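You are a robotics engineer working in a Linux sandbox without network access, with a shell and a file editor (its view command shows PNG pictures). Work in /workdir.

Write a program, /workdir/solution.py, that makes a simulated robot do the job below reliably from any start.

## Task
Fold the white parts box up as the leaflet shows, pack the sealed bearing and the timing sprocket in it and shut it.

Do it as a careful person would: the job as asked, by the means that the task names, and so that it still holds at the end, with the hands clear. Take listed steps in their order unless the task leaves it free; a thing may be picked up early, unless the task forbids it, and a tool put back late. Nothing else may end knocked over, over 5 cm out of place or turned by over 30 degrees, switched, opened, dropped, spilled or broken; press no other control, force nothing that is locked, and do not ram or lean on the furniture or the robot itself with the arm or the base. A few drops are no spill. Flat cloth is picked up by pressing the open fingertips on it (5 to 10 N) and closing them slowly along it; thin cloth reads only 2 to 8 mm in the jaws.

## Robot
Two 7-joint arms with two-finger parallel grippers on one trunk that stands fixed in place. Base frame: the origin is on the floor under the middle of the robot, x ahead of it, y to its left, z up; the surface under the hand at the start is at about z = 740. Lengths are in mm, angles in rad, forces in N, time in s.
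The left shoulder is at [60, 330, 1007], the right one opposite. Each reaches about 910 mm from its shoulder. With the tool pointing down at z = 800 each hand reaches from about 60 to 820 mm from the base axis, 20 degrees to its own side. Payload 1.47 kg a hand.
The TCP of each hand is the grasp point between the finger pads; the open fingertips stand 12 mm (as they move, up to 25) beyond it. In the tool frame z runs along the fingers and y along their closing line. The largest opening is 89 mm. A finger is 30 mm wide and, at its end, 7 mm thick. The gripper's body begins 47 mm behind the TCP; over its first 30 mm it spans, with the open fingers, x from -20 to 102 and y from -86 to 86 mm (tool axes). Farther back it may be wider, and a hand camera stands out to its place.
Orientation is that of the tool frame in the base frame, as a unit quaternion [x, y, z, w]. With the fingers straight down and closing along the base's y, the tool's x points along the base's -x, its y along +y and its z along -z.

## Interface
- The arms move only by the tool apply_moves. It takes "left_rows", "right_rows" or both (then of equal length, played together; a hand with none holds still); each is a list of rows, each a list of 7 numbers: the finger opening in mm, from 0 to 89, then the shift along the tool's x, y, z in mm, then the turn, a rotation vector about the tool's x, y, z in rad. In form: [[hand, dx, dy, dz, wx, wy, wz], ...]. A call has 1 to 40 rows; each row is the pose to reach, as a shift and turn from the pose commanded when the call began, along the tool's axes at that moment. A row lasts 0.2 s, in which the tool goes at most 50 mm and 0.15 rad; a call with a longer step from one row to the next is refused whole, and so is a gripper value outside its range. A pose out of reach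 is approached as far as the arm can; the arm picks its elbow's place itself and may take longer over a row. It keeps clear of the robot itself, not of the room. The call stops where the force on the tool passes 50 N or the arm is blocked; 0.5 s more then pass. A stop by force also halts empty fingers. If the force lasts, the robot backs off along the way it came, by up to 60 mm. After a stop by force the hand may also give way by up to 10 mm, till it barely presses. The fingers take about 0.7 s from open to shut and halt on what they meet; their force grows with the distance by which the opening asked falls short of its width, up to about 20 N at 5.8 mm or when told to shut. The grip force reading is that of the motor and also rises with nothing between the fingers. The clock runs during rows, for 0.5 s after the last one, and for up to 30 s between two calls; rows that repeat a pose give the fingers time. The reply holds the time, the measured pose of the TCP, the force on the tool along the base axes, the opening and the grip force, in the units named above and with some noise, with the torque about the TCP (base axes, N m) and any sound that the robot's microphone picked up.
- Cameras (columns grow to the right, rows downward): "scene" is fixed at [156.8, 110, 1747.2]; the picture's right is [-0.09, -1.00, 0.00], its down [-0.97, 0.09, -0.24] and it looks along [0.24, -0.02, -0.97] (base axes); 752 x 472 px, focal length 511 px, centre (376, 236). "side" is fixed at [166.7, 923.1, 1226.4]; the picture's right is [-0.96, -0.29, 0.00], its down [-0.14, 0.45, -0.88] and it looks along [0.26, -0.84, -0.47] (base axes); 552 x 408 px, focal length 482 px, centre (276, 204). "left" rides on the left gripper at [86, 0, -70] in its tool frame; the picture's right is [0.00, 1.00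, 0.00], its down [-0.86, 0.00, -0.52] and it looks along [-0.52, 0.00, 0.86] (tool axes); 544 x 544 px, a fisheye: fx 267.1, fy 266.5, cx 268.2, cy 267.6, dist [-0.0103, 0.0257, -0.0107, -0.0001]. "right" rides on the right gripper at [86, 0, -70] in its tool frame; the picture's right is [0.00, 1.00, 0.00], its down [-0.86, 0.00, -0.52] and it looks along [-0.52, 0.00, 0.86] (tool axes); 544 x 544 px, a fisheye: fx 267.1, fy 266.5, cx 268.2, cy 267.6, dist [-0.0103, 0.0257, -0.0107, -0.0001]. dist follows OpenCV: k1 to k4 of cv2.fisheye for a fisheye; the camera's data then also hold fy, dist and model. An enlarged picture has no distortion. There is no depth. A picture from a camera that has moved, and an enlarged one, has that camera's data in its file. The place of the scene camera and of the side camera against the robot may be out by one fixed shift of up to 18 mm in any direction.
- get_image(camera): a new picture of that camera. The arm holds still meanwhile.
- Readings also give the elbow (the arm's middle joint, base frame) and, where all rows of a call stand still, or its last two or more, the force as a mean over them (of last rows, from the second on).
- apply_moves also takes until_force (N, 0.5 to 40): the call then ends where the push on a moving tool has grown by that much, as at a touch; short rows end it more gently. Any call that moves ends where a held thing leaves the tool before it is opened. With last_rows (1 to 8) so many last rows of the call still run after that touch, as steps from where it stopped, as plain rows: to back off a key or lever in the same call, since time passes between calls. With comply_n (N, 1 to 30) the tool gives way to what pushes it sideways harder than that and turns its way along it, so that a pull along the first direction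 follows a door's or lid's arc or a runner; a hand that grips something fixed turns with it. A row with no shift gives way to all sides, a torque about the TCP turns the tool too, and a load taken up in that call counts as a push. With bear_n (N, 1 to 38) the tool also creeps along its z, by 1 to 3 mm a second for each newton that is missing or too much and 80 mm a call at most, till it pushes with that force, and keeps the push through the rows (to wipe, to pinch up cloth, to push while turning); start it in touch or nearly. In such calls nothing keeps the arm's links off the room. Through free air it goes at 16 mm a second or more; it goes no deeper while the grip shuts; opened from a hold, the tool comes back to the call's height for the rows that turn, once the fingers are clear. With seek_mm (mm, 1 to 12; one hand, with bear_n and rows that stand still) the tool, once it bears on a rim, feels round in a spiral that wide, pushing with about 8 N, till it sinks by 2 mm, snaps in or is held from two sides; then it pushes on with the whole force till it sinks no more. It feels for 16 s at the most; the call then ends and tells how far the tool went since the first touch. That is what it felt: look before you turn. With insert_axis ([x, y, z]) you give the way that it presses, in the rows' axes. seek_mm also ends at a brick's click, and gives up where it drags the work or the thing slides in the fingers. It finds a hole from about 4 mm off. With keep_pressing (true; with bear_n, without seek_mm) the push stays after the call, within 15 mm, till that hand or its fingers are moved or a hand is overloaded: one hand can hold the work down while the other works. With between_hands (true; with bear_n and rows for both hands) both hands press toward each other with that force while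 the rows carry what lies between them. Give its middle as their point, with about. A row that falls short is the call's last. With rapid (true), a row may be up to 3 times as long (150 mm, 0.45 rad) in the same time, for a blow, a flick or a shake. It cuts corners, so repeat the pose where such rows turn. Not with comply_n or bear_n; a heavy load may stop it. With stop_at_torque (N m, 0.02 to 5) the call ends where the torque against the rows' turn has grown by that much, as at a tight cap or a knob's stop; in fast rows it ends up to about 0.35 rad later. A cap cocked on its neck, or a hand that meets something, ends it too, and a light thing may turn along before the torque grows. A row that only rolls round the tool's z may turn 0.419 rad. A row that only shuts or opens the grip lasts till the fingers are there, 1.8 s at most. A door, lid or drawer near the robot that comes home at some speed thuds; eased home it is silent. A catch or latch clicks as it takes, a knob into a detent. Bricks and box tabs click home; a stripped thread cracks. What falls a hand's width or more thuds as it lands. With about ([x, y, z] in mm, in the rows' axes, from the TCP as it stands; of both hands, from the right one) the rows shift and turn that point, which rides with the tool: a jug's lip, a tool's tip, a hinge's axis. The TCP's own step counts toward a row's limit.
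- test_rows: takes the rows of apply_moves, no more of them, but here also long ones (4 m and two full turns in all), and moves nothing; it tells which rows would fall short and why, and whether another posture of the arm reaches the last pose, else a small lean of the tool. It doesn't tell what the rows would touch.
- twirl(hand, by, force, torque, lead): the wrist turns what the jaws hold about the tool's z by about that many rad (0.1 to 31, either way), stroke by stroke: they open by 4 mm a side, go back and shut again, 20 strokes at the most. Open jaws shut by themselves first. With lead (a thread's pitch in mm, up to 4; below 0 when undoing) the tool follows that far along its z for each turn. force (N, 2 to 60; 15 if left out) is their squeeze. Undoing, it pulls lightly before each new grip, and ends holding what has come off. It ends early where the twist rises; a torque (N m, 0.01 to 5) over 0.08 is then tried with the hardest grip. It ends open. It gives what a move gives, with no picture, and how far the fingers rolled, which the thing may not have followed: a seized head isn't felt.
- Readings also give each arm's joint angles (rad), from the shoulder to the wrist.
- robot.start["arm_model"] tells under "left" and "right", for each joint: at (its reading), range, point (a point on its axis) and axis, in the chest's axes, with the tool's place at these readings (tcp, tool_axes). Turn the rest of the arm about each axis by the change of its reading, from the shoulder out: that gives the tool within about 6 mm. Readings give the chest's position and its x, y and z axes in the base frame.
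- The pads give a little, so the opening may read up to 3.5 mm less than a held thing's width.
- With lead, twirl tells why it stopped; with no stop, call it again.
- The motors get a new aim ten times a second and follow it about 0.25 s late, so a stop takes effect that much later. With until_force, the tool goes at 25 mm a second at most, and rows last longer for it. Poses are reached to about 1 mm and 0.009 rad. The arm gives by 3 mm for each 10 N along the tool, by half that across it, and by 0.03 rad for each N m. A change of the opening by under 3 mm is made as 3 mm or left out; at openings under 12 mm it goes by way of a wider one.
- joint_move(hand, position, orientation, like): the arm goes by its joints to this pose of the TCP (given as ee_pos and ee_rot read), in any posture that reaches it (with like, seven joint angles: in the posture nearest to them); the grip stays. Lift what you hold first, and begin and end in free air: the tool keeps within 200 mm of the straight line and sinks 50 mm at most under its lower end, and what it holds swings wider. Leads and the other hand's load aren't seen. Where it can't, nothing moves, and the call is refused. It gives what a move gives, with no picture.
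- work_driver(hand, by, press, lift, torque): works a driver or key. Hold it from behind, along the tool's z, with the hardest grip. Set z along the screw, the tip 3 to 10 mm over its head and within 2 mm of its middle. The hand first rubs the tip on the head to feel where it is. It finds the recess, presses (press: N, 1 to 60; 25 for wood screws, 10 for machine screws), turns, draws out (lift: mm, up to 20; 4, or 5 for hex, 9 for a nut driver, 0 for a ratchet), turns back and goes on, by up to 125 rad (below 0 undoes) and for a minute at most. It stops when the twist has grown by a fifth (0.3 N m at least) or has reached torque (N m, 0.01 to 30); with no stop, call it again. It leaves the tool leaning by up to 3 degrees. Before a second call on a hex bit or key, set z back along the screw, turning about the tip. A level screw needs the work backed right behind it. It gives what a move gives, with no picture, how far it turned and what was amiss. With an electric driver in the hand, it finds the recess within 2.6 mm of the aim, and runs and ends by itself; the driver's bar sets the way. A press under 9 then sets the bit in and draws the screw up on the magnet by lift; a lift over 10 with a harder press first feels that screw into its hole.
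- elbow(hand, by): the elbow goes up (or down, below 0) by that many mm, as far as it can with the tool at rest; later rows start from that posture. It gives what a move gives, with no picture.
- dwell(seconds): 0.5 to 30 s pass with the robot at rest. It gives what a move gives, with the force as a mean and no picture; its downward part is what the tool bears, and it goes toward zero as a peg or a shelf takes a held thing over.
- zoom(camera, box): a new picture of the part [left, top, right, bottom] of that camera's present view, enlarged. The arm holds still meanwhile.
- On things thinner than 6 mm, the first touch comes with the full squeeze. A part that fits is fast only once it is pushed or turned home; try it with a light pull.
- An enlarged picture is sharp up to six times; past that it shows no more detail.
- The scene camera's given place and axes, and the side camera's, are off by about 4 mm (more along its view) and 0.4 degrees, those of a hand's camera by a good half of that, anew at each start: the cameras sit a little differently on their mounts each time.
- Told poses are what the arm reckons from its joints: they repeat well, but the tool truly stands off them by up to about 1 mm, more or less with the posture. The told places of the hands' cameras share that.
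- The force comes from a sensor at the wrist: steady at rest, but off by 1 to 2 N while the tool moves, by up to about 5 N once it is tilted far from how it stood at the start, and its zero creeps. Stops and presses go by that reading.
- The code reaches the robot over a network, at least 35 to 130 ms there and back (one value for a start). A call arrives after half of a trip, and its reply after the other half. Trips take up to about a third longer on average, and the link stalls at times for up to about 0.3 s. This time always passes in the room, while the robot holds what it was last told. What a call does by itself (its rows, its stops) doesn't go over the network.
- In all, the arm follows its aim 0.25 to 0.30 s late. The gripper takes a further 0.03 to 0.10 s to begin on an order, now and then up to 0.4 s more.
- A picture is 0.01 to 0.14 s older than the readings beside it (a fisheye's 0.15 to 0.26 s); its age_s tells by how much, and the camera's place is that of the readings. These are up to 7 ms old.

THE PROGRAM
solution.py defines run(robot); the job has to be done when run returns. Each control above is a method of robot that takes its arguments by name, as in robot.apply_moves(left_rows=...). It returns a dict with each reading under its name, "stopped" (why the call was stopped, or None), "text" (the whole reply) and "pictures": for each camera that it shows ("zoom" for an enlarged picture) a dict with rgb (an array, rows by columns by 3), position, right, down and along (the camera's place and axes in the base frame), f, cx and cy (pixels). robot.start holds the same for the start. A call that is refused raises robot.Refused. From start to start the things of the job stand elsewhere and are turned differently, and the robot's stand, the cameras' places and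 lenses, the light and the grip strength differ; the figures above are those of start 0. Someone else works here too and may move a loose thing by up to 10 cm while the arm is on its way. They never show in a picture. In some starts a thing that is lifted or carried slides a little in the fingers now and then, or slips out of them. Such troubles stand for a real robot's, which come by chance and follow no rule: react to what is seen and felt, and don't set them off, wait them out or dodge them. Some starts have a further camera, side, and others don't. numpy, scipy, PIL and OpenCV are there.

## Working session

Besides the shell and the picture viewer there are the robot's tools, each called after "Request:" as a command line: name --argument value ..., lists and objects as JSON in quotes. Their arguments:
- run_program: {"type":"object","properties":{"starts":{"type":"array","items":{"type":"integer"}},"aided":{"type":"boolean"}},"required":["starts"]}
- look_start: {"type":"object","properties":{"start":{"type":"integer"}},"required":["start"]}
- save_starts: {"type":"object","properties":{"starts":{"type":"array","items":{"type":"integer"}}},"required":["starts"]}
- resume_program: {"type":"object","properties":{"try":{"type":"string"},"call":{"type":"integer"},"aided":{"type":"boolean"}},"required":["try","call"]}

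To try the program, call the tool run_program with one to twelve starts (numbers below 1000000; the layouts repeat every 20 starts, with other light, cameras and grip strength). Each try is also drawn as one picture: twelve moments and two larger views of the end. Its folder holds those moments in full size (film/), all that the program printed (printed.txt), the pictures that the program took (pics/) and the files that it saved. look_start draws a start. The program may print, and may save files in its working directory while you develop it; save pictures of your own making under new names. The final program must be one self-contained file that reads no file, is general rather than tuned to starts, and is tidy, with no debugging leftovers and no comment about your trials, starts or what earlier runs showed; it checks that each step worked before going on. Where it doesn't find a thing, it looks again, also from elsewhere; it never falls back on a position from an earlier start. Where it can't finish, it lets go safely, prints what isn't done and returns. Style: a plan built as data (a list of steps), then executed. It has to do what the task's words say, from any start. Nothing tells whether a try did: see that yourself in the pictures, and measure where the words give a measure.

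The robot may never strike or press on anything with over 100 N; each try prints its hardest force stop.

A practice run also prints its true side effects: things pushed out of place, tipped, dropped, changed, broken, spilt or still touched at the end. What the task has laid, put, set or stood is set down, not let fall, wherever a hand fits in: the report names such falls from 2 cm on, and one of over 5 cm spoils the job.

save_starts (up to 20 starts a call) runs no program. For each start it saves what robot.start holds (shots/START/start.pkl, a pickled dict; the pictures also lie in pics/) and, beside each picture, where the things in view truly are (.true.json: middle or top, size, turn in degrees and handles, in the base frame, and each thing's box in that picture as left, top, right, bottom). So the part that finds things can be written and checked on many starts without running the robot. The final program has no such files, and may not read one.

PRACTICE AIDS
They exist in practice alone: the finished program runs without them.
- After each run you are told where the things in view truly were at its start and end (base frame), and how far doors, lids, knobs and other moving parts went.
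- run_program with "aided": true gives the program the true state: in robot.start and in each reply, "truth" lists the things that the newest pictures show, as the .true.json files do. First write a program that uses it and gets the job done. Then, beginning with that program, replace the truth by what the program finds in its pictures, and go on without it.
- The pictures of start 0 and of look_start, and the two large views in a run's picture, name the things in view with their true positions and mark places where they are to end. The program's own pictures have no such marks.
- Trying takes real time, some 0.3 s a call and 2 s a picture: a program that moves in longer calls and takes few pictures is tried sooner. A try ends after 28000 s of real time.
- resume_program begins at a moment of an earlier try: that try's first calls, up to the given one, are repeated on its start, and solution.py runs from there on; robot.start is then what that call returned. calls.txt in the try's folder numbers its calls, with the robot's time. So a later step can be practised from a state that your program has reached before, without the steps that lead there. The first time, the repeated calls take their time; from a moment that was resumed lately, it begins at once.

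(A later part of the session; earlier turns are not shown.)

Request:
run_program --starts '[76,78,73,80,81,82,83,84,85,86,87,88]' --aided true

```text
start 76: the program ran to its end; ended at 1231 s after 643 calls; force stops 0; side effects: none; picture: runs/074_start76/film.png
truly, at the start (base frame, mm): white parts box middle [564.0, 100.0, 741.0], turned -2.0 degrees; sealed bearing middle [410.0, -139.0, 749.0], turned -41.0 degrees; white parts box inside top [564.0, 102.0, 743.0], turned -2.0 degrees; timing sprocket middle [536.0, -243.0, 750.0], turned -106.0 degrees; white parts box left side middle [452.0, 103.0, 741.0], turned to 0.0 degrees (shut 90.0, open 0.0); white parts box left back ear middle [456.0, 220.0, 741.0], turned to 0.0 degrees (shut 90.0, open 0.0); white parts box left front ear middle [449.0, -14.0, 741.0], turned to -0.0 degrees (shut 90.0, open 0.0); white parts box back wall middle [568.0, 217.0, 741.0], turned to -0.0 degrees (shut 90.0, open 0.0); white parts box inner wall middle [559.0, -75.0, 741.0], turned to 0.0 degrees (shut 90.0, open 0.0); white parts box front wall middle [561.0, -17.0, 741.0], turned to -0.0 degrees (shut 90.0, open 0.0); white parts box wall top middle [560.0, -46.0, 741.0], turned to -0.0 degrees (shut 90.0, open 0.0); white parts box left lid wing middle [469.0, 335.0, 741.0], turned to 0.0 degrees (shut 90.0, open 0.0); white parts box right side middle [676.0, 96.0, 741.0], turned to 0.0 degrees (shut 90.0, open 0.0); white parts box lid middle [571.0, 329.0, 741.0], turned to 0.0 degrees (shut 90.0, open 0.0); white parts box right back ear middle [680.0, 213.0, 741.0], turned to 0.0 degrees (shut 90.0, open 0.0); white parts box right front ear middle [673.0, -21.0, 741.0], turned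 to -0.0 degrees (shut 90.0, open 0.0)
truly, at the end (base frame, mm): white parts box middle [483.0, -91.0, 741.0], turned 0.0 degrees; sealed bearing middle [449.0, -91.0, 752.0], turned 14.0 degrees; white parts box inside top [483.0, -89.0, 743.0], turned 0.0 degrees; timing sprocket middle [517.0, -91.0, 753.0], turned -46.0 degrees; white parts box wall top middle [484.0, -179.0, 793.0], turned to 89.4 degrees (shut 90.0, open 0.0); white parts box left front ear middle [426.0, -180.0, 767.0], turned to 89.6 degrees (shut 90.0, open 0.0); white parts box front wall middle [484.0, -182.0, 767.0], turned to 89.4 degrees (shut 90.0, open 0.0); white parts box lid flap middle [484.0, -171.0, 768.0], turned to 86.4 degrees (shut 90.0, open 0.0); white parts box inner wall middle [484.0, -175.0, 767.0], turned to 89.8 degrees (shut 90.0, open 0.0); white parts box lid middle [483.0, -84.0, 791.0], turned to 93.4 degrees (shut 90.0, open 0.0); white parts box left lid wing middle [403.0, -87.0, 771.0], turned to 96.6 degrees (shut 90.0, open 0.0); white parts box left side middle [396.0, -91.0, 767.0], turned to 89.4 degrees (shut 90.0, open 0.0); white parts box right front ear middle [541.0, -179.0, 767.0], turned to 89.6 degrees (shut 90.0, open 0.0); white parts box right lid wing middle [562.0, -86.0, 771.0], turned to 97.9 degrees (shut 90.0, open 0.0); white parts box right side middle [570.0, -90.0, 767.0], turned to 89.4 degrees (shut 90.0, open 0.0); white parts box left back ear middle [424.0, -3.0, 767.0], turned to 89.5 degrees (shut 90.0, open 0.0)
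truly, parts that move: white parts box left side turns from 90 (shut) to 0 (open) degrees: 0 at the start, 0 to 144.8 on the way, 89.4 at the end; white parts box left back ear turns from 90 (shut) to 0 (open) degrees: 0 at the start, -24.1 to 169.5 on the way, 89.5 at the end; white parts box left front ear turns from 90 (shut) to 0 (open) degrees: -0 at the start, -24.1 to 170.2 on the way, 89.6 at the end; white parts box back wall turns from 90 (shut) to 0 (open) degrees: -0 at the start, -0.2 to 90 on the way, 87.6 at the end; white parts box inner wall turns from 90 (shut) to 0 (open) degrees: 0 at the start, 0 to 109 on the way, 89.8 at the end; white parts box front wall turns from 90 (shut) to 0 (open) degrees: -0 at the start, -0 to 90.7 on the way, 89.4 at the end; white parts box wall top turns from 90 (shut) to 0 (open) degrees: -0 at the start, -0 to 98.1 on the way, 89.4 at the end; white parts box left lid wing turns from 90 (shut) to 0 (open) degrees: 0 at the start, 0 to 170 on the way, 96.6 at the end
TROUBLE shut the lid : the box has been moved
The box is folded, packed and shut.

start 78: the program ran to its end; ended at 1246 s after 668 calls; force stops 0; side effects: none; picture: runs/074_start78/film.png
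truly, at the start (base frame, mm): white parts box middle [508.0, 129.0, 741.0], turned -11.0 degrees; sealed bearing middle [589.0, -173.0, 749.0], turned -23.0 degrees; white parts box inside top [508.0, 130.0, 743.0], turned -11.0 degrees; timing sprocket middle [460.0, -121.0, 750.0], turned 37.0 degrees; white parts box left side middle [398.0, 151.0, 741.0], turned to 0.0 degrees (shut 90.0, open 0.0); white parts box left back ear middle [421.0, 265.0, 741.0], turned to 0.0 degrees (shut 90.0, open 0.0); white parts box back wall middle [531.0, 244.0, 741.0], turned to -0.0 degrees (shut 90.0, open 0.0); white parts box left front ear middle [374.0, 36.0, 741.0], turned to -0.0 degrees (shut 90.0, open 0.0); white parts box front wall middle [484.0, 14.0, 741.0], turned to -0.0 degrees (shut 90.0, open 0.0); white parts box left lid wing middle [454.0, 377.0, 741.0], turned to 0.0 degrees (shut 90.0, open 0.0); white parts box wall top middle [479.0, -15.0, 741.0], turned to -0.0 degrees (shut 90.0, open 0.0); white parts box inner wall middle [473.0, -42.0, 741.0], turned to 0.0 degrees (shut 90.0, open 0.0); white parts box right side middle [618.0, 106.0, 741.0], turned to 0.0 degrees (shut 90.0, open 0.0); white parts box lid middle [553.0, 353.0, 741.0], turned to 0.0 degrees (shut 90.0, open 0.0); white parts box right back ear middle [641.0, 221.0, 741.0], turned to 0.0 degrees (shut 90.0, open 0.0); white parts box right front ear middle [594.0, -9.0, 741.0], turned to -0.0 degrees (shut 90.0, open 0.0)
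truly, at the end (base frame, mm): white parts box middle [481.0, -94.0, 741.0], turned 0.0 degrees; sealed bearing middle [447.0, -96.0, 752.0], turned 0.0 degrees; white parts box inside top [481.0, -92.0, 743.0], turned 0.0 degrees; timing sprocket middle [514.0, -96.0, 753.0], turned 92.0 degrees; white parts box wall top middle [481.0, -182.0, 793.0], turned to 88.3 degrees (shut 90.0, open 0.0); white parts box left front ear middle [424.0, -182.0, 767.0], turned to 89.6 degrees (shut 90.0, open 0.0); white parts box front wall middle [481.0, -186.0, 767.0], turned to 89.4 degrees (shut 90.0, open 0.0); white parts box lid flap middle [481.0, -174.0, 769.0], turned to 86.6 degrees (shut 90.0, open 0.0); white parts box inner wall middle [481.0, -178.0, 768.0], turned to 90.9 degrees (shut 90.0, open 0.0); white parts box lid middle [481.0, -87.0, 791.0], turned to 93.2 degrees (shut 90.0, open 0.0); white parts box left lid wing middle [401.0, -90.0, 771.0], turned to 95.1 degrees (shut 90.0, open 0.0); white parts box left side middle [394.0, -94.0, 767.0], turned to 89.4 degrees (shut 90.0, open 0.0); white parts box right front ear middle [539.0, -182.0, 767.0], turned to 89.6 degrees (shut 90.0, open 0.0); white parts box right lid wing middle [560.0, -90.0, 771.0], turned to 97.8 degrees (shut 90.0, open 0.0); white parts box right side middle [568.0, -94.0, 767.0], turned to 89.4 degrees (shut 90.0, open 0.0); white parts box left back ear middle [423.0, -5.0, 767.0], turned to 89.6 degrees (shut 90.0, open 0.0)
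truly, parts that move: white parts box left side turns from 90 (shut) to 0 (open) degrees: 0 at the start, 0 to 144 on the way, 89.4 at the end; white parts box left back ear turns from 90 (shut) to 0 (open) degrees: 0 at the start, -21.7 to 171.4 on the way, 89.6 at the end; white parts box back wall turns from 90 (shut) to 0 (open) degrees: -0 at the start, -1.8 to 90 on the way, 87.6 at the end; white parts box left front ear turns from 90 (shut) to 0 (open) degrees: -0 at the start, -21.7 to 169 on the way, 89.6 at the end; white parts box front wall turns from 90 (shut) to 0 (open) degrees: -0 at the start, -0 to 90.8 on the way, 89.4 at the end; white parts box left lid wing turns from 90 (shut) to 0 (open) degrees: 0 at the start, 0 to 168 on the way, 95.1 at the end; white parts box wall top turns from 90 (shut) to 0 (open) degrees: -0 at the start, -0 to 97.7 on the way, 88.3 at the end; white parts box inner wall turns from 90 (shut) to 0 (open) degrees: 0 at the start, 0 to 108.7 on the way, 90.9 at the end
The box is folded, packed and shut.

start 73: the program ran to its end; ended at 1177 s after 593 calls; force stops 0; side effects: none; picture: runs/074_start73/film.png
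truly, at the start (base frame, mm): white parts box middle [535.0, 61.0, 741.0], turned -21.0 degrees; sealed bearing middle [541.0, -216.0, 749.0], turned -160.0 degrees; white parts box inside top [536.0, 63.0, 743.0], turned -21.0 degrees; timing sprocket middle [730.0, -181.0, 750.0], turned -112.0 degrees; white parts box left side middle [430.0, 101.0, 741.0], turned to 0.0 degrees (shut 90.0, open 0.0); white parts box left back ear middle [471.0, 210.0, 741.0], turned to 0.0 degrees (shut 90.0, open 0.0); white parts box back wall middle [576.0, 171.0, 741.0], turned to -0.0 degrees (shut 90.0, open 0.0); white parts box inner wall middle [473.0, -102.0, 741.0], turned to 0.0 degrees (shut 90.0, open 0.0); white parts box left front ear middle [389.0, -9.0, 741.0], turned to -0.0 degrees (shut 90.0, open 0.0); white parts box wall top middle [483.0, -76.0, 741.0], turned to -0.0 degrees (shut 90.0, open 0.0); white parts box front wall middle [494.0, -49.0, 741.0], turned to -0.0 degrees (shut 90.0, open 0.0); white parts box left lid wing middle [522.0, 315.0, 741.0], turned to 0.0 degrees (shut 90.0, open 0.0); white parts box lid middle [616.0, 276.0, 741.0], turned to 0.0 degrees (shut 90.0, open 0.0); white parts box right front ear middle [598.0, -88.0, 741.0], turned to -0.0 degrees (shut 90.0, open 0.0); white parts box right side middle [640.0, 22.0, 741.0], turned to 0.0 degrees (shut 90.0, open 0.0); white parts box right back ear middle [681.0, 131.0, 741.0], turned to 0.0 degrees (shut 90.0, open 0.0)
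truly, at the end (base frame, mm): white parts box middle [511.0, -93.0, 741.0], turned -1.0 degrees; sealed bearing middle [475.0, -93.0, 752.0], turned -87.0 degrees; white parts box inside top [511.0, -92.0, 743.0], turned -1.0 degrees; timing sprocket middle [549.0, -94.0, 753.0], turned -180.0 degrees; white parts box wall top middle [510.0, -182.0, 793.0], turned to 90.1 degrees (shut 90.0, open 0.0); white parts box left front ear middle [453.0, -181.0, 767.0], turned to 89.6 degrees (shut 90.0, open 0.0); white parts box front wall middle [510.0, -185.0, 767.0], turned to 89.4 degrees (shut 90.0, open 0.0); white parts box lid flap middle [510.0, -174.0, 769.0], turned to 86.5 degrees (shut 90.0, open 0.0); white parts box inner wall middle [510.0, -178.0, 767.0], turned to 89.1 degrees (shut 90.0, open 0.0); white parts box lid middle [511.0, -86.0, 791.0], turned to 93.2 degrees (shut 90.0, open 0.0); white parts box left lid wing middle [432.0, -89.0, 771.0], turned to 97.5 degrees (shut 90.0, open 0.0); white parts box left side middle [424.0, -93.0, 767.0], turned to 89.4 degrees (shut 90.0, open 0.0); white parts box right front ear middle [568.0, -182.0, 767.0], turned to 89.6 degrees (shut 90.0, open 0.0); white parts box right lid wing middle [590.0, -90.0, 771.0], turned to 98.1 degrees (shut 90.0, open 0.0); white parts box right side middle [598.0, -94.0, 767.0], turned to 89.4 degrees (shut 90.0, open 0.0); white parts box left back ear middle [454.0, -4.0, 767.0], turned to 89.5 degrees (shut 90.0, open 0.0)
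truly, parts that move: white parts box left side turns from 90 (shut) to 0 (open) degrees: 0 at the start, 0 to 145.4 on the way, 89.4 at the end; white parts box left back ear turns from 90 (shut) to 0 (open) degrees: 0 at the start, -25.6 to 170.8 on the way, 89.5 at the end; white parts box back wall turns from 90 (shut) to 0 (open) degrees: -0 at the start, -0.1 to 89.5 on the way, 87.6 at the end; white parts box inner wall turns from 90 (shut) to 0 (open) degrees: 0 at the start, 0 to 108.6 on the way, 89.1 at the end; white parts box left front ear turns from 90 (shut) to 0 (open) degrees: -0 at the start, -25.7 to 169.4 on the way, 89.6 at the end; white parts box wall top turns from 90 (shut) to 0 (open) degrees: -0 at the start, -0 to 98.2 on the way, 90.1 at the end; white parts box front wall turns from 90 (shut) to 0 (open) degrees: -0 at the start, -0 to 90.8 on the way, 89.4 at the end; white parts box left lid wing turns from 90 (shut) to 0 (open) degrees: 0 at the start, 0 to 171.9 on the way, 97.5 at the end
The box is folded, packed and shut.

start 80: the program ran to its end; ended at 767 s after 411 calls; force stops 2, the hardest at 54 N; side effects: parts carton front is still touched; parts carton roll is still touched; parts carton inner is still touched; parts carton flap is still touched; parts carton left dust is still touched; picture: runs/074_start80/film.png
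truly, at the start (base frame, mm): white parts box middle [485.0, 130.0, 741.0], turned 24.0 degrees; sealed bearing middle [465.0, -147.0, 749.0], turned -23.0 degrees; white parts box inside top [484.0, 132.0, 743.0], turned 24.0 degrees; timing sprocket middle [294.0, -72.0, 750.0], turned 38.0 degrees; white parts box left front ear middle [429.0, -22.0, 741.0], turned to -0.0 degrees (shut 90.0, open 0.0); white parts box inner wall middle [555.0, -30.0, 741.0], turned to 0.0 degrees (shut 90.0, open 0.0); white parts box wall top middle [544.0, -4.0, 741.0], turned to -0.0 degrees (shut 90.0, open 0.0); white parts box back wall middle [438.0, 238.0, 741.0], turned to -0.0 degrees (shut 90.0, open 0.0); white parts box front wall middle [532.0, 23.0, 741.0], turned to -0.0 degrees (shut 90.0, open 0.0); white parts box right back ear middle [540.0, 282.0, 741.0], turned to 0.0 degrees (shut 90.0, open 0.0); white parts box lid middle [393.0, 340.0, 741.0], turned to 0.0 degrees (shut 90.0, open 0.0); white parts box right side middle [588.0, 175.0, 741.0], turned to 0.0 degrees (shut 90.0, open 0.0); white parts box left back ear middle [335.0, 192.0, 741.0], turned to 0.0 degrees (shut 90.0, open 0.0); white parts box left side middle [382.0, 85.0, 741.0], turned to 0.0 degrees (shut 90.0, open 0.0); white parts box right lid wing middle [485.0, 384.0, 741.0], turned to 0.0 degrees (shut 90.0, open 0.0); white parts box left lid wing middle [298.0, 302.0, 741.0], turned to 0.0 degrees (shut 90.0, open 0.0)
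truly, at the end (base frame, mm): white parts box middle [276.0, -161.0, 968.0], turned 162.0 degrees; sealed bearing middle [525.0, -269.0, 749.0], turned -24.0 degrees; white parts box inside top [275.0, -162.0, 967.0], turned 162.0 degrees; timing sprocket middle [267.0, -183.0, 750.0], turned 37.0 degrees; white parts box front wall middle [352.0, -201.0, 1043.0], turned to -38.2 degrees (shut 90.0, open 0.0); white parts box inner wall middle [374.0, -221.0, 1067.0], turned to 93.1 degrees (shut 90.0, open 0.0); white parts box wall top middle [374.0, -197.0, 1060.0], turned to 4.8 degrees (shut 90.0, open 0.0); white parts box left front ear middle [354.0, -241.0, 975.0], turned to 88.2 degrees (shut 90.0, open 0.0); white parts box right front ear middle [278.0, -215.0, 1065.0], turned to 89.7 degrees (shut 90.0, open 0.0); white parts box left side middle [320.0, -202.0, 897.0], turned to 84.1 degrees (shut 90.0, open 0.0); white parts box right side middle [208.0, -165.0, 1031.0], turned to 83.6 degrees (shut 90.0, open 0.0); white parts box left back ear middle [247.0, -156.0, 861.0], turned to 88.7 degrees (shut 90.0, open 0.0); white parts box right back ear middle [170.0, -130.0, 952.0], turned to 86.8 degrees (shut 90.0, open 0.0); white parts box back wall middle [202.0, -129.0, 897.0], turned to 54.8 degrees (shut 90.0, open 0.0); white parts box lid middle [122.0, -189.0, 847.0], turned to 10.3 degrees (shut 90.0, open 0.0); white parts box left lid wing middle [185.0, -219.0, 776.0], turned to 27.7 degrees (shut 90.0, open 0.0)
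truly, parts that move: white parts box left front ear turns from 90 (shut) to 0 (open) degrees: -0 at the start, -22.4 to 169.7 on the way, 88.2 at the end; white parts box inner wall turns from 90 (shut) to 0 (open) degrees: 0 at the start, 0 to 117.4 on the way, 93.1 at the end; white parts box wall top turns from 90 (shut) to 0 (open) degrees: -0 at the start, -23.5 to 68.5 on the way, 4.8 at the end; white parts box back wall turns from 90 (shut) to 0 (open) degrees: -0 at the start, -0.2 to 54.8 on the way, 54.8 at the end; white parts box front wall turns from 90 (shut) to 0 (open) degrees: -0 at the start, -38.2 to 91.1 on the way, -38.2 at the end; white parts box right back ear turns from 90 (shut) to 0 (open) degrees: 0 at the start, -17.6 to 169.4 on the way, 86.8 at the end; white parts box lid turns from 90 (shut) to 0 (open) degrees: 0 at the start, 0 to 10.3 on the way, 10.3 at the end; white parts box right side turns from 90 (shut) to 0 (open) degrees: 0 at the start, 0 to 142.5 on the way, 83.6 at the end
TROUBLE roll the inner wall down till its tabs click : a move was cut short (stopped in row 6 (left hand): the force on the tool passed its limit at 52 N (the readings are from after the stop); the co
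TROUBLE roll the inner wall down till its tabs click : a move was cut short (stopped in row 8 (right hand): the held thing left the tool; the commanded pose is now the measured one)
TROUBLE roll the inner wall down till its tabs click : a move was cut short (stopped in row 4 (right hand): the force on the tool passed its limit at 54 N (the readings are from after the stop); the c
Could not roll the inner wall down till its tabs click: a move was cut short (stopped in row 4 (right hand): the force on the tool passed its limit at 54 N (the readings are from after the stop); the commanded pose is now the measured one).
Not done: roll the inner wall down till its tabs click; slide the lid within easy reach; fold the back wall; fold the near wing; fold the far wing; fold the flap; crease the lid; pack the bearing; pack the sprocket; shut the lid

start 81: the program ran to its end; ended at 1297 s after 691 calls; force stops 0; side effects: none; picture: runs/074_start81/film.png
truly, at the start (base frame, mm): white parts box middle [394.0, 214.0, 741.0], turned 22.0 degrees; sealed bearing middle [283.0, -21.0, 749.0], turned 126.0 degrees; white parts box inside top [393.0, 216.0, 743.0], turned 22.0 degrees; timing sprocket middle [432.0, -149.0, 750.0], turned -154.0 degrees; white parts box right back ear middle [453.0, 365.0, 741.0], turned to 0.0 degrees (shut 90.0, open 0.0); white parts box right side middle [498.0, 256.0, 741.0], turned to 0.0 degrees (shut 90.0, open 0.0); white parts box back wall middle [350.0, 323.0, 741.0], turned to -0.0 degrees (shut 90.0, open 0.0); white parts box right lid wing middle [401.0, 468.0, 741.0], turned to 0.0 degrees (shut 90.0, open 0.0); white parts box lid middle [307.0, 427.0, 741.0], turned to 0.0 degrees (shut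 90.0, open 0.0); white parts box left back ear middle [246.0, 280.0, 741.0], turned to 0.0 degrees (shut 90.0, open 0.0); white parts box right front ear middle [542.0, 148.0, 741.0], turned to -0.0 degrees (shut 90.0, open 0.0); white parts box left side middle [290.0, 172.0, 741.0], turned to 0.0 degrees (shut 90.0, open 0.0); white parts box front wall middle [438.0, 106.0, 741.0], turned to -0.0 degrees (shut 90.0, open 0.0); white parts box wall top middle [449.0, 79.0, 741.0], turned to -0.0 degrees (shut 90.0, open 0.0); leaflet middle [719.0, 174.0, 873.0], turned -101.0 degrees; white parts box left lid wing middle [212.0, 391.0, 741.0], turned to 0.0 degrees (shut 90.0, open 0.0)
truly, at the end (base frame, mm): white parts box middle [399.0, -91.0, 741.0], turned 0.0 degrees; sealed bearing middle [364.0, -92.0, 752.0], turned -40.0 degrees; white parts box inside top [399.0, -90.0, 743.0], turned 0.0 degrees; timing sprocket middle [432.0, -92.0, 753.0], turned -96.0 degrees; white parts box wall top middle [400.0, -180.0, 793.0], turned to 88.0 degrees (shut 90.0, open 0.0); white parts box left front ear middle [342.0, -180.0, 767.0], turned to 89.6 degrees (shut 90.0, open 0.0); white parts box lid flap middle [399.0, -172.0, 769.0], turned to 86.7 degrees (shut 90.0, open 0.0); white parts box front wall middle [400.0, -183.0, 767.0], turned to 89.4 degrees (shut 90.0, open 0.0); white parts box inner wall middle [399.0, -176.0, 768.0], turned to 91.2 degrees (shut 90.0, open 0.0); white parts box lid middle [399.0, -84.0, 791.0], turned to 93.0 degrees (shut 90.0, open 0.0); white parts box right front ear middle [457.0, -179.0, 767.0], turned to 89.6 degrees (shut 90.0, open 0.0); white parts box left lid wing middle [319.0, -88.0, 772.0], turned to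 97.4 degrees (shut 90.0, open 0.0); white parts box left side middle [312.0, -92.0, 767.0], turned to 89.4 degrees (shut 90.0, open 0.0); white parts box right lid wing middle [478.0, -87.0, 772.0], turned to 97.7 degrees (shut 90.0, open 0.0); white parts box right side middle [486.0, -91.0, 767.0], turned to 89.4 degrees (shut 90.0, open 0.0); white parts box left back ear middle [340.0, -4.0, 767.0], turned to 89.5 degrees (shut 90.0, open 0.0)
truly, parts that move: white parts box right back ear turns from 90 (shut) to 0 (open) degrees: 0 at the start, -19.8 to 171.6 on the way, 89.5 at the end; white parts box right side turns from 90 (shut) to 0 (open) degrees: 0 at the start, 0 to 143.3 on the way, 89.4 at the end; white parts box back wall turns from 90 (shut) to 0 (open) degrees: -0 at the start, -1.6 to 89.3 on the way, 87.6 at the end; white parts box right lid wing turns from 90 (shut) to 0 (open) degrees: 0 at the start, 0 to 172 on the way, 97.7 at the end; white parts box lid turns from 90 (shut) to 0 (open) degrees: 0 at the start, -1.7 to 93 on the way, 93 at the end; white parts box left back ear turns from 90 (shut) to 0 (open) degrees: 0 at the start, -25.9 to 169.1 on the way, 89.5 at the end; white parts box right front ear turns from 90 (shut) to 0 (open) degrees: -0 at the start, -19.9 to 169.6 on the way, 89.6 at the end; white parts box left side turns from 90 (shut) to 0 (open) degrees: 0 at the start, 0 to 145.5 on the way, 89.4 at the end
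TROUBLE pack the bearing : a move was cut short (stopped in row 8 (right hand): the held thing left the tool; the commanded pose is now the measured one)
TROUBLE pack the bearing : a move was cut short (stopped in row 10 (right hand): the held thing left the tool; the commanded pose is now the measured one)
The box is folded, packed and shut.

start 82: the program ran to its end; ended at 746 s after 387 calls; force stops 0; side effects: none; picture: runs/074_start82/film.png
truly, at the start (base frame, mm): white parts box middle [522.0, -58.0, 741.0], turned 9.0 degrees; sealed bearing middle [656.0, -306.0, 749.0], turned 4.0 degrees; white parts box inside top [522.0, -56.0, 743.0], turned 9.0 degrees; timing sprocket middle [668.0, -232.0, 750.0], turned -91.0 degrees; white parts box back wall middle [503.0, 58.0, 741.0], turned to -0.0 degrees (shut 90.0, open 0.0); white parts box left back ear middle [393.0, 39.0, 741.0], turned to 0.0 degrees (shut 90.0, open 0.0); white parts box lid middle [485.0, 168.0, 741.0], turned to 0.0 degrees (shut 90.0, open 0.0); white parts box left lid wing middle [384.0, 155.0, 741.0], turned to 0.0 degrees (shut 90.0, open 0.0); white parts box left side middle [411.0, -76.0, 741.0], turned to 0.0 degrees (shut 90.0, open 0.0); white parts box right back ear middle [614.0, 75.0, 741.0], turned to 0.0 degrees (shut 90.0, open 0.0); white parts box inner wall middle [550.0, -230.0, 741.0], turned to 0.0 degrees (shut 90.0, open 0.0); white parts box right lid wing middle [585.0, 188.0, 741.0], turned to 0.0 degrees (shut 90.0, open 0.0); white parts box right side middle [633.0, -40.0, 741.0], turned to 0.0 degrees (shut 90.0, open 0.0); white parts box left front ear middle [430.0, -192.0, 741.0], turned to -0.0 degrees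 (shut 90.0, open 0.0); white parts box wall top middle [545.0, -202.0, 741.0], turned to -0.0 degrees (shut 90.0, open 0.0); white parts box lid flap middle [468.0, 274.0, 741.0], turned to 0.0 degrees (shut 90.0, open 0.0)
truly, at the end (base frame, mm): white parts box middle [513.0, -3.0, 742.0], turned 3.0 degrees; sealed bearing middle [656.0, -306.0, 749.0], turned 4.0 degrees; white parts box inside top [513.0, -1.0, 743.0], turned 3.0 degrees; timing sprocket middle [556.0, -326.0, 750.0], turned -90.0 degrees; white parts box left front ear middle [406.0, -126.0, 742.0], turned to -0.0 degrees (shut 90.0, open 0.0); white parts box lid flap middle [496.0, 333.0, 742.0], turned to 0.0 degrees (shut 90.0, open 0.0); white parts box front wall middle [518.0, -120.0, 742.0], turned to 0.0 degrees (shut 90.0, open 0.0); white parts box wall top middle [520.0, -149.0, 742.0], turned to 0.0 degrees (shut 90.0, open 0.0); white parts box left lid wing middle [400.0, 224.0, 742.0], turned to 0.0 degrees (shut 90.0, open 0.0); white parts box inner wall middle [521.0, -177.0, 742.0], turned to -0.0 degrees (shut 90.0, open 0.0); white parts box lid middle [502.0, 226.0, 741.0], turned to -0.0 degrees (shut 90.0, open 0.0); white parts box left side middle [401.0, -8.0, 742.0], turned to 1.3 degrees (shut 90.0, open 0.0); white parts box right lid wing middle [603.0, 234.0, 742.0], turned to 0.0 degrees (shut 90.0, open 0.0); white parts box right front ear middle [630.0, -115.0, 742.0], turned to 0.0 degrees (shut 90.0, open 0.0); white parts box left back ear middle [395.0, 108.0, 742.0], turned to 0.0 degrees (shut 90.0, open 0.0); white parts box back wall middle [507.0, 114.0, 742.0], turned to 0.0 degrees (shut 90.0, open 0.0)
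truly, parts that move: white parts box back wall turns from 90 (shut) to 0 (open) degrees: -0 at the start, -0 to -0 on the way, 0 at the end; white parts box left back ear turns from 90 (shut) to 0 (open) degrees: 0 at the start, 0 to 0 on the way, 0 at the end; white parts box lid turns from 90 (shut) to 0 (open) degrees: 0 at the start, 0 to 0 on the way, -0 at the end; white parts box left lid wing turns from 90 (shut) to 0 (open) degrees: 0 at the start, 0 to 0 on the way, 0 at the end; white parts box left side turns from 90 (shut) to 0 (open) degrees: 0 at the start, 0 to 1.3 on the way, 1.3 at the end; white parts box right back ear turns from 90 (shut) to 0 (open) degrees: 0 at the start, 0 to 0 on the way, 0 at the end; white parts box inner wall turns from 90 (shut) to 0 (open) degrees: 0 at the start, 0 to 0 on the way, -0 at the end; white parts box right lid wing turns from 90 (shut) to 0 (open) degrees: 0 at the start, 0 to 0 on the way, 0 at the end
TROUBLE fold the near side : the card's edge slid off the finger
TROUBLE fold the near side : the card's edge slid off the finger
TROUBLE fold the near side : the card's edge is not where it was seen
TROUBLE fold the near side : the card's edge slid off the finger
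TROUBLE fold the near side : the card's edge slid off the finger
Could not fold the near side: the card's edge slid off the finger.
Not done: fold the near side; fold the far side; fold the near front ear; fold the far front ear; fold the near back ear; fold the far back ear; raise the front wall; roll the inner wall down till its tabs click; slide the lid within easy reach; fold the back wall; fold the near wing; fold the far wing; fold the flap; crease the lid; pack the bearing; pack the sprocket; shut the lid

start 83: the program ran to its end; ended at 1245 s after 661 calls; force stops 0; side effects: none; picture: runs/074_start83/film.png
truly, at the start (base frame, mm): white parts box middle [470.0, 31.0, 741.0], turned 22.0 degrees; sealed bearing middle [275.0, -210.0, 749.0], turned 142.0 degrees; white parts box inside top [469.0, 33.0, 743.0], turned 22.0 degrees; timing sprocket middle [545.0, -210.0, 750.0], turned -62.0 degrees; white parts box back wall middle [426.0, 140.0, 741.0], turned to -0.0 degrees (shut 90.0, open 0.0); white parts box right back ear middle [530.0, 181.0, 741.0], turned to 0.0 degrees (shut 90.0, open 0.0); white parts box left back ear middle [322.0, 97.0, 741.0], turned to 0.0 degrees (shut 90.0, open 0.0); white parts box right side middle [574.0, 73.0, 741.0], turned to 0.0 degrees (shut 90.0, open 0.0); white parts box lid middle [384.0, 244.0, 741.0], turned to 0.0 degrees (shut 90.0, open 0.0); white parts box left side middle [366.0, -11.0, 741.0], turned to 0.0 degrees (shut 90.0, open 0.0); white parts box right lid wing middle [477.0, 285.0, 741.0], turned to 0.0 degrees (shut 90.0, open 0.0); white parts box inner wall middle [535.0, -131.0, 741.0], turned to 0.0 degrees (shut 90.0, open 0.0); white parts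 box left lid wing middle [288.0, 209.0, 741.0], turned to 0.0 degrees (shut 90.0, open 0.0); white parts box left front ear middle [410.0, -120.0, 741.0], turned to -0.0 degrees (shut 90.0, open 0.0); white parts box wall top middle [525.0, -104.0, 741.0], turned to -0.0 degrees (shut 90.0, open 0.0); white parts box front wall middle [514.0, -78.0, 741.0], turned to -0.0 degrees (shut 90.0, open 0.0)
truly, at the end (base frame, mm): white parts box middle [451.0, -95.0, 741.0], turned 1.0 degrees; sealed bearing middle [417.0, -95.0, 752.0], turned 143.0 degrees; white parts box inside top [451.0, -93.0, 743.0], turned 1.0 degrees; timing sprocket middle [486.0, -94.0, 753.0], turned 76.0 degrees; white parts box wall top middle [452.0, -183.0, 793.0], turned to 88.9 degrees (shut 90.0, open 0.0); white parts box left front ear middle [395.0, -184.0, 767.0], turned to 89.6 degrees (shut 90.0, open 0.0); white parts box front wall middle [452.0, -187.0, 767.0], turned to 89.4 degrees (shut 90.0, open 0.0); white parts box lid flap middle [452.0, -175.0, 769.0], turned to 86.6 degrees (shut 90.0, open 0.0); white parts box inner wall middle [452.0, -180.0, 767.0], turned to 90.3 degrees (shut 90.0, open 0.0); white parts box lid middle [451.0, -88.0, 791.0], turned to 93.1 degrees (shut 90.0, open 0.0); white parts box left lid wing middle [371.0, -92.0, 771.0], turned to 96.4 degrees (shut 90.0, open 0.0); white parts box left side middle [364.0, -96.0, 767.0], turned to 89.4 degrees (shut 90.0, open 0.0); white parts box right front ear middle [510.0, -183.0, 767.0], turned to 89.6 degrees (shut 90.0, open 0.0); white parts box right lid wing middle [530.0, -90.0, 771.0], turned to 97.7 degrees (shut 90.0, open 0.0); white parts box right side middle [538.0, -94.0,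 767.0], turned to 89.4 degrees (shut 90.0, open 0.0); white parts box left back ear middle [392.0, -7.0, 767.0], turned to 89.5 degrees (shut 90.0, open 0.0)
truly, parts that move: white parts box back wall turns from 90 (shut) to 0 (open) degrees: -0 at the start, -1.2 to 89.8 on the way, 87.6 at the end; white parts box right back ear turns from 90 (shut) to 0 (open) degrees: 0 at the start, -20 to 170.5 on the way, 89.5 at the end; white parts box left back ear turns from 90 (shut) to 0 (open) degrees: 0 at the start, -25.7 to 171.5 on the way, 89.5 at the end; white parts box right side turns from 90 (shut) to 0 (open) degrees: 0 at the start, 0 to 143.4 on the way, 89.4 at the end; white parts box lid turns from 90 (shut) to 0 (open) degrees: 0 at the start, -1.7 to 93.1 on the way, 93.1 at the end; white parts box left side turns from 90 (shut) to 0 (open) degrees: 0 at the start, 0 to 145.4 on the way, 89.4 at the end; white parts box right lid wing turns from 90 (shut) to 0 (open) degrees: 0 at the start, 0 to 172 on the way, 97.7 at the end; white parts box inner wall turns from 90 (shut) to 0 (open) degrees: 0 at the start, 0 to 108.2 on the way, 90.3 at the end
TROUBLE pack the sprocket : a move was cut short (stopped in row 7 (right hand): the held thing left the tool; the commanded pose is now the measured one)
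The box is folded, packed and shut.

start 84: the program ran to its end; ended at 1133 s after 618 calls; force stops 0; side effects: none; picture: runs/074_start84/film.png
truly, at the start (base frame, mm): white parts box middle [394.0, 109.0, 741.0], turned -4.0 degrees; sealed bearing middle [436.0, -235.0, 749.0], turned -146.0 degrees; white parts box inside top [395.0, 111.0, 743.0], turned -4.0 degrees; timing sprocket middle [522.0, -245.0, 750.0], turned 61.0 degrees; white parts box left side middle [283.0, 116.0, 741.0], turned to -0.0 degrees (shut 90.0, open 0.0); white parts box back wall middle [402.0, 226.0, 741.0], turned to -0.0 degrees (shut 90.0, open 0.0); white parts box front wall middle [387.0, -8.0, 741.0], turned to -0.0 degrees (shut 90.0, open 0.0); white parts box right side middle [506.0, 102.0, 741.0], turned to 0.0 degrees (shut 90.0, open 0.0); white parts box left back ear middle [290.0, 232.0, 741.0], turned to 0.0 degrees (shut 90.0, open 0.0); white parts box left front ear middle [275.0, -2.0, 741.0], turned to -0.0 degrees (shut 90.0, open 0.0); white parts box wall top middle [386.0, -37.0, 741.0], turned to -0.0 degrees (shut 90.0, open 0.0); white parts box right back ear middle [513.0, 219.0, 741.0], turned to 0.0 degrees (shut 90.0, open 0.0); white parts box right front ear middle [499.0, -15.0, 741.0], turned to -0.0 degrees (shut 90.0, open 0.0); white parts box inner wall middle [384.0, -65.0, 741.0], turned to 0.0 degrees (shut 90.0, open 0.0); white parts box lid middle [409.0, 338.0, 741.0], turned to 0.0 degrees (shut 90.0, open 0.0); white parts box left lid wing middle [307.0, 347.0, 741.0], turned to 0.0 degrees (shut 90.0, open 0.0)
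truly, at the end (base frame, mm): white parts box middle [451.0, -94.0, 741.0], turned 1.0 degrees; sealed bearing middle [415.0, -95.0, 752.0], turned -105.0 degrees; white parts box inside top [451.0, -93.0, 743.0], turned 1.0 degrees; timing sprocket middle [484.0, -94.0, 753.0], turned 147.0 degrees; white parts box wall top middle [452.0, -183.0, 793.0], turned to 88.3 degrees (shut 90.0, open 0.0); white parts box left front ear middle [394.0, -183.0, 767.0], turned to 89.6 degrees (shut 90.0, open 0.0); white parts box front wall middle [452.0, -186.0, 767.0], turned to 89.4 degrees (shut 90.0, open 0.0); white parts box lid flap middle [452.0, -175.0, 769.0], turned to 86.6 degrees (shut 90.0, open 0.0); white parts box inner wall middle [452.0, -179.0, 768.0], turned to 90.9 degrees (shut 90.0, open 0.0); white parts box lid middle [451.0, -87.0, 791.0], turned to 93.2 degrees (shut 90.0, open 0.0); white parts box left lid wing middle [371.0, -91.0, 771.0], turned to 96.2 degrees (shut 90.0, open 0.0); white parts box left side middle [364.0, -95.0, 767.0], turned to 89.4 degrees (shut 90.0, open 0.0); white parts box right front ear middle [509.0, -182.0, 767.0], turned to 89.6 degrees (shut 90.0, open 0.0); white parts box right lid wing middle [530.0, -90.0, 771.0], turned to 97.4 degrees (shut 90.0, open 0.0); white parts box right side middle [538.0, -94.0, 767.0], turned to 89.4 degrees (shut 90.0, open 0.0); white parts box left back ear middle [392.0, -6.0, 767.0], turned to 89.5 degrees (shut 90.0, open 0.0)
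truly, parts that move: white parts box left side turns from 90 (shut) to 0 (open) degrees: -0 at the start, -0 to 145 on the way, 89.4 at the end; white parts box back wall turns from 90 (shut) to 0 (open) degrees: -0 at the start, -0.1 to 90.3 on the way, 87.6 at the end; white parts box front wall turns from 90 (shut) to 0 (open) degrees: -0 at the start, -0 to 90.7 on the way, 89.4 at the end; white parts box right side turns from 90 (shut) to 0 (open) degrees: 0 at the start, 0 to 143.4 on the way, 89.4 at the end; white parts box left back ear turns from 90 (shut) to 0 (open) degrees: 0 at the start, -24.5 to 171.6 on the way, 89.5 at the end; white parts box left front ear turns from 90 (shut) to 0 (open) degrees: -0 at the start, -24.5 to 169.8 on the way, 89.6 at the end; white parts box wall top turns from 90 (shut) to 0 (open) degrees: -0 at the start, -0 to 98.1 on the way, 88.3 at the end; white parts box right back ear turns from 90 (shut) to 0 (open) degrees: 0 at the start, -19.9 to 170.9 on the way, 89.5 at the end
The box is folded, packed and shut.

start 85: the program ran to its end; ended at 1193 s after 646 calls; force stops 0; side effects: none; picture: runs/074_start85/film.png
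truly, at the start (base frame, mm): white parts box middle [463.0, 173.0, 741.0], turned -4.0 degrees; sealed bearing middle [432.0, -228.0, 749.0], turned -127.0 degrees; white parts box inside top [464.0, 175.0, 743.0], turned -4.0 degrees; timing sprocket middle [561.0, -124.0, 750.0], turned -180.0 degrees; white parts box inner wall middle [451.0, -1.0, 741.0], turned to 0.0 degrees (shut 90.0, open 0.0); white parts box wall top middle [453.0, 27.0, 741.0], turned to -0.0 degrees (shut 90.0, open 0.0); white parts box left side middle [352.0, 181.0, 741.0], turned to 0.0 degrees (shut 90.0, open 0.0); white parts box back wall middle [472.0, 290.0, 741.0], turned to -0.0 degrees (shut 90.0, open 0.0); white parts box front wall middle [455.0, 56.0, 741.0], turned to -0.0 degrees (shut 90.0, open 0.0); white parts box left back ear middle [360.0, 298.0, 741.0], turned to 0.0 degrees (shut 90.0, open 0.0); white parts box right front ear middle [567.0, 48.0, 741.0], turned to -0.0 degrees (shut 90.0, open 0.0); white parts box left front ear middle [343.0, 64.0, 741.0], turned to -0.0 degrees (shut 90.0, open 0.0); white parts box right side middle [575.0, 165.0, 741.0], turned to 0.0 degrees (shut 90.0, open 0.0); white parts box right back ear middle [584.0, 281.0, 741.0], turned to 0.0 degrees (shut 90.0, open 0.0); white parts box lid middle [480.0, 402.0, 741.0], turned to 0.0 degrees (shut 90.0, open 0.0); white parts box left lid wing middle [379.0, 412.0, 741.0], turned to 0.0 degrees (shut 90.0, open 0.0)
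truly, at the end (base frame, mm): white parts box middle [452.0, -94.0, 741.0], turned 1.0 degrees; sealed bearing middle [417.0, -95.0, 752.0], turned -70.0 degrees; white parts box inside top [452.0, -93.0, 743.0], turned 1.0 degrees; timing sprocket middle [485.0, -95.0, 753.0], turned -175.0 degrees; white parts box wall top middle [452.0, -183.0, 793.0], turned to 87.7 degrees (shut 90.0, open 0.0); white parts box left front ear middle [395.0, -183.0, 767.0], turned to 89.6 degrees (shut 90.0, open 0.0); white parts box front wall middle [452.0, -186.0, 767.0], turned to 89.4 degrees (shut 90.0, open 0.0); white parts box inner wall middle [452.0, -179.0, 768.0], turned to 91.5 degrees (shut 90.0, open 0.0); white parts box lid flap middle [452.0, -174.0, 769.0], turned to 86.4 degrees (shut 90.0, open 0.0); white parts box lid middle [451.0, -87.0, 791.0], turned to 93.3 degrees (shut 90.0, open 0.0); white parts box left lid wing middle [372.0, -91.0, 771.0], turned to 97.5 degrees (shut 90.0, open 0.0); white parts box left side middle [365.0, -95.0, 767.0], turned to 89.4 degrees (shut 90.0, open 0.0); white parts box right front ear middle [510.0, -182.0, 767.0], turned to 89.6 degrees (shut 90.0, open 0.0); white parts box right lid wing middle [531.0, -89.0, 771.0], turned to 98.0 degrees (shut 90.0, open 0.0); white parts box right side middle [538.0, -93.0, 767.0], turned to 89.4 degrees (shut 90.0, open 0.0); white parts box left back ear middle [393.0, -6.0, 767.0], turned to 89.5 degrees (shut 90.0, open 0.0)
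truly, parts that move: white parts box inner wall turns from 90 (shut) to 0 (open) degrees: 0 at the start, 0 to 108.9 on the way, 91.5 at the end; white parts box wall top turns from 90 (shut) to 0 (open) degrees: -0 at the start, -0 to 98.3 on the way, 87.7 at the end; white parts box left side turns from 90 (shut) to 0 (open) degrees: 0 at the start, 0 to 145 on the way, 89.4 at the end; white parts box back wall turns from 90 (shut) to 0 (open) degrees: -0 at the start, -1.1 to 90.2 on the way, 87.6 at the end; white parts box front wall turns from 90 (shut) to 0 (open) degrees: -0 at the start, -0 to 90.7 on the way, 89.4 at the end; white parts box left back ear turns from 90 (shut) to 0 (open) degrees: 0 at the start, -24.5 to 172 on the way, 89.5 at the end; white parts box right front ear turns from 90 (shut) to 0 (open) degrees: -0 at the start, -20.4 to 171.5 on the way, 89.6 at the end; white parts box left front ear turns from 90 (shut) to 0 (open) degrees: -0 at the start, -24.5 to 169 on the way, 89.6 at the end
The box is folded, packed and shut.

start 86: the program ran to its end; ended at 1178 s after 655 calls; force stops 0; side effects: none; picture: runs/074_start86/film.png
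truly, at the start (base frame, mm): white parts box middle [498.0, 159.0, 741.0], turned 5.0 degrees; sealed bearing middle [505.0, -143.0, 749.0], turned 167.0 degrees; white parts box inside top [498.0, 161.0, 743.0], turned 5.0 degrees; timing sprocket middle [593.0, -74.0, 750.0], turned -31.0 degrees; white parts box left side middle [386.0, 149.0, 741.0], turned to 0.0 degrees (shut 90.0, open 0.0); white parts box left back ear middle [376.0, 266.0, 741.0], turned to 0.0 degrees (shut 90.0, open 0.0); white parts box back wall middle [488.0, 276.0, 741.0], turned to -0.0 degrees (shut 90.0, open 0.0); white parts box left front ear middle [397.0, 32.0, 741.0], turned to -0.0 degrees (shut 90.0, open 0.0); white parts box front wall middle [508.0, 42.0, 741.0], turned to -0.0 degrees (shut 90.0, open 0.0); white parts box right side middle [610.0, 169.0, 741.0], turned to 0.0 degrees (shut 90.0, open 0.0); white parts box left lid wing middle [376.0, 382.0, 741.0], turned to 0.0 degrees (shut 90.0, open 0.0); white parts box wall top middle [511.0, 13.0, 741.0], turned to -0.0 degrees (shut 90.0, open 0.0); white parts box right back ear middle [600.0, 285.0, 741.0], turned to 0.0 degrees (shut 90.0, open 0.0); white parts box lid middle [478.0, 387.0, 741.0], turned to 0.0 degrees (shut 90.0, open 0.0); white parts box inner wall middle [513.0, -15.0, 741.0], turned to 0.0 degrees (shut 90.0, open 0.0); white parts box right front ear middle [620.0, 52.0, 741.0], turned to -0.0 degrees (shut 90.0, open 0.0)
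truly, at the end (base frame, mm): white parts box middle [451.0, -95.0, 741.0], turned 0.0 degrees; sealed bearing middle [415.0, -95.0, 752.0], turned -136.0 degrees; white parts box inside top [451.0, -93.0, 743.0], turned 0.0 degrees; timing sprocket middle [484.0, -95.0, 753.0], turned -28.0 degrees; white parts box wall top middle [451.0, -183.0, 793.0], turned to 89.5 degrees (shut 90.0, open 0.0); white parts box left front ear middle [393.0, -183.0, 767.0], turned to 89.6 degrees (shut 90.0, open 0.0); white parts box lid flap middle [451.0, -175.0, 770.0], turned to 86.7 degrees (shut 90.0, open 0.0); white parts box front wall middle [451.0, -187.0, 767.0], turned to 89.4 degrees (shut 90.0, open 0.0); white parts box inner wall middle [451.0, -180.0, 767.0], turned to 89.7 degrees (shut 90.0, open 0.0); white parts box lid middle [451.0, -88.0, 792.0], turned to 93.0 degrees (shut 90.0, open 0.0); white parts box left lid wing middle [371.0, -91.0, 772.0], turned to 96.3 degrees (shut 90.0, open 0.0); white parts box left side middle [364.0, -95.0, 767.0], turned to 89.4 degrees (shut 90.0, open 0.0); white parts box right front ear middle [508.0, -183.0, 767.0], turned to 89.6 degrees (shut 90.0, open 0.0); white parts box right lid wing middle [530.0, -91.0, 772.0], turned to 97.4 degrees (shut 90.0, open 0.0); white parts box right side middle [537.0, -95.0, 767.0], turned to 89.4 degrees (shut 90.0, open 0.0); white parts box left back ear middle [392.0, -7.0, 767.0], turned to 89.4 degrees (shut 90.0, open 0.0)
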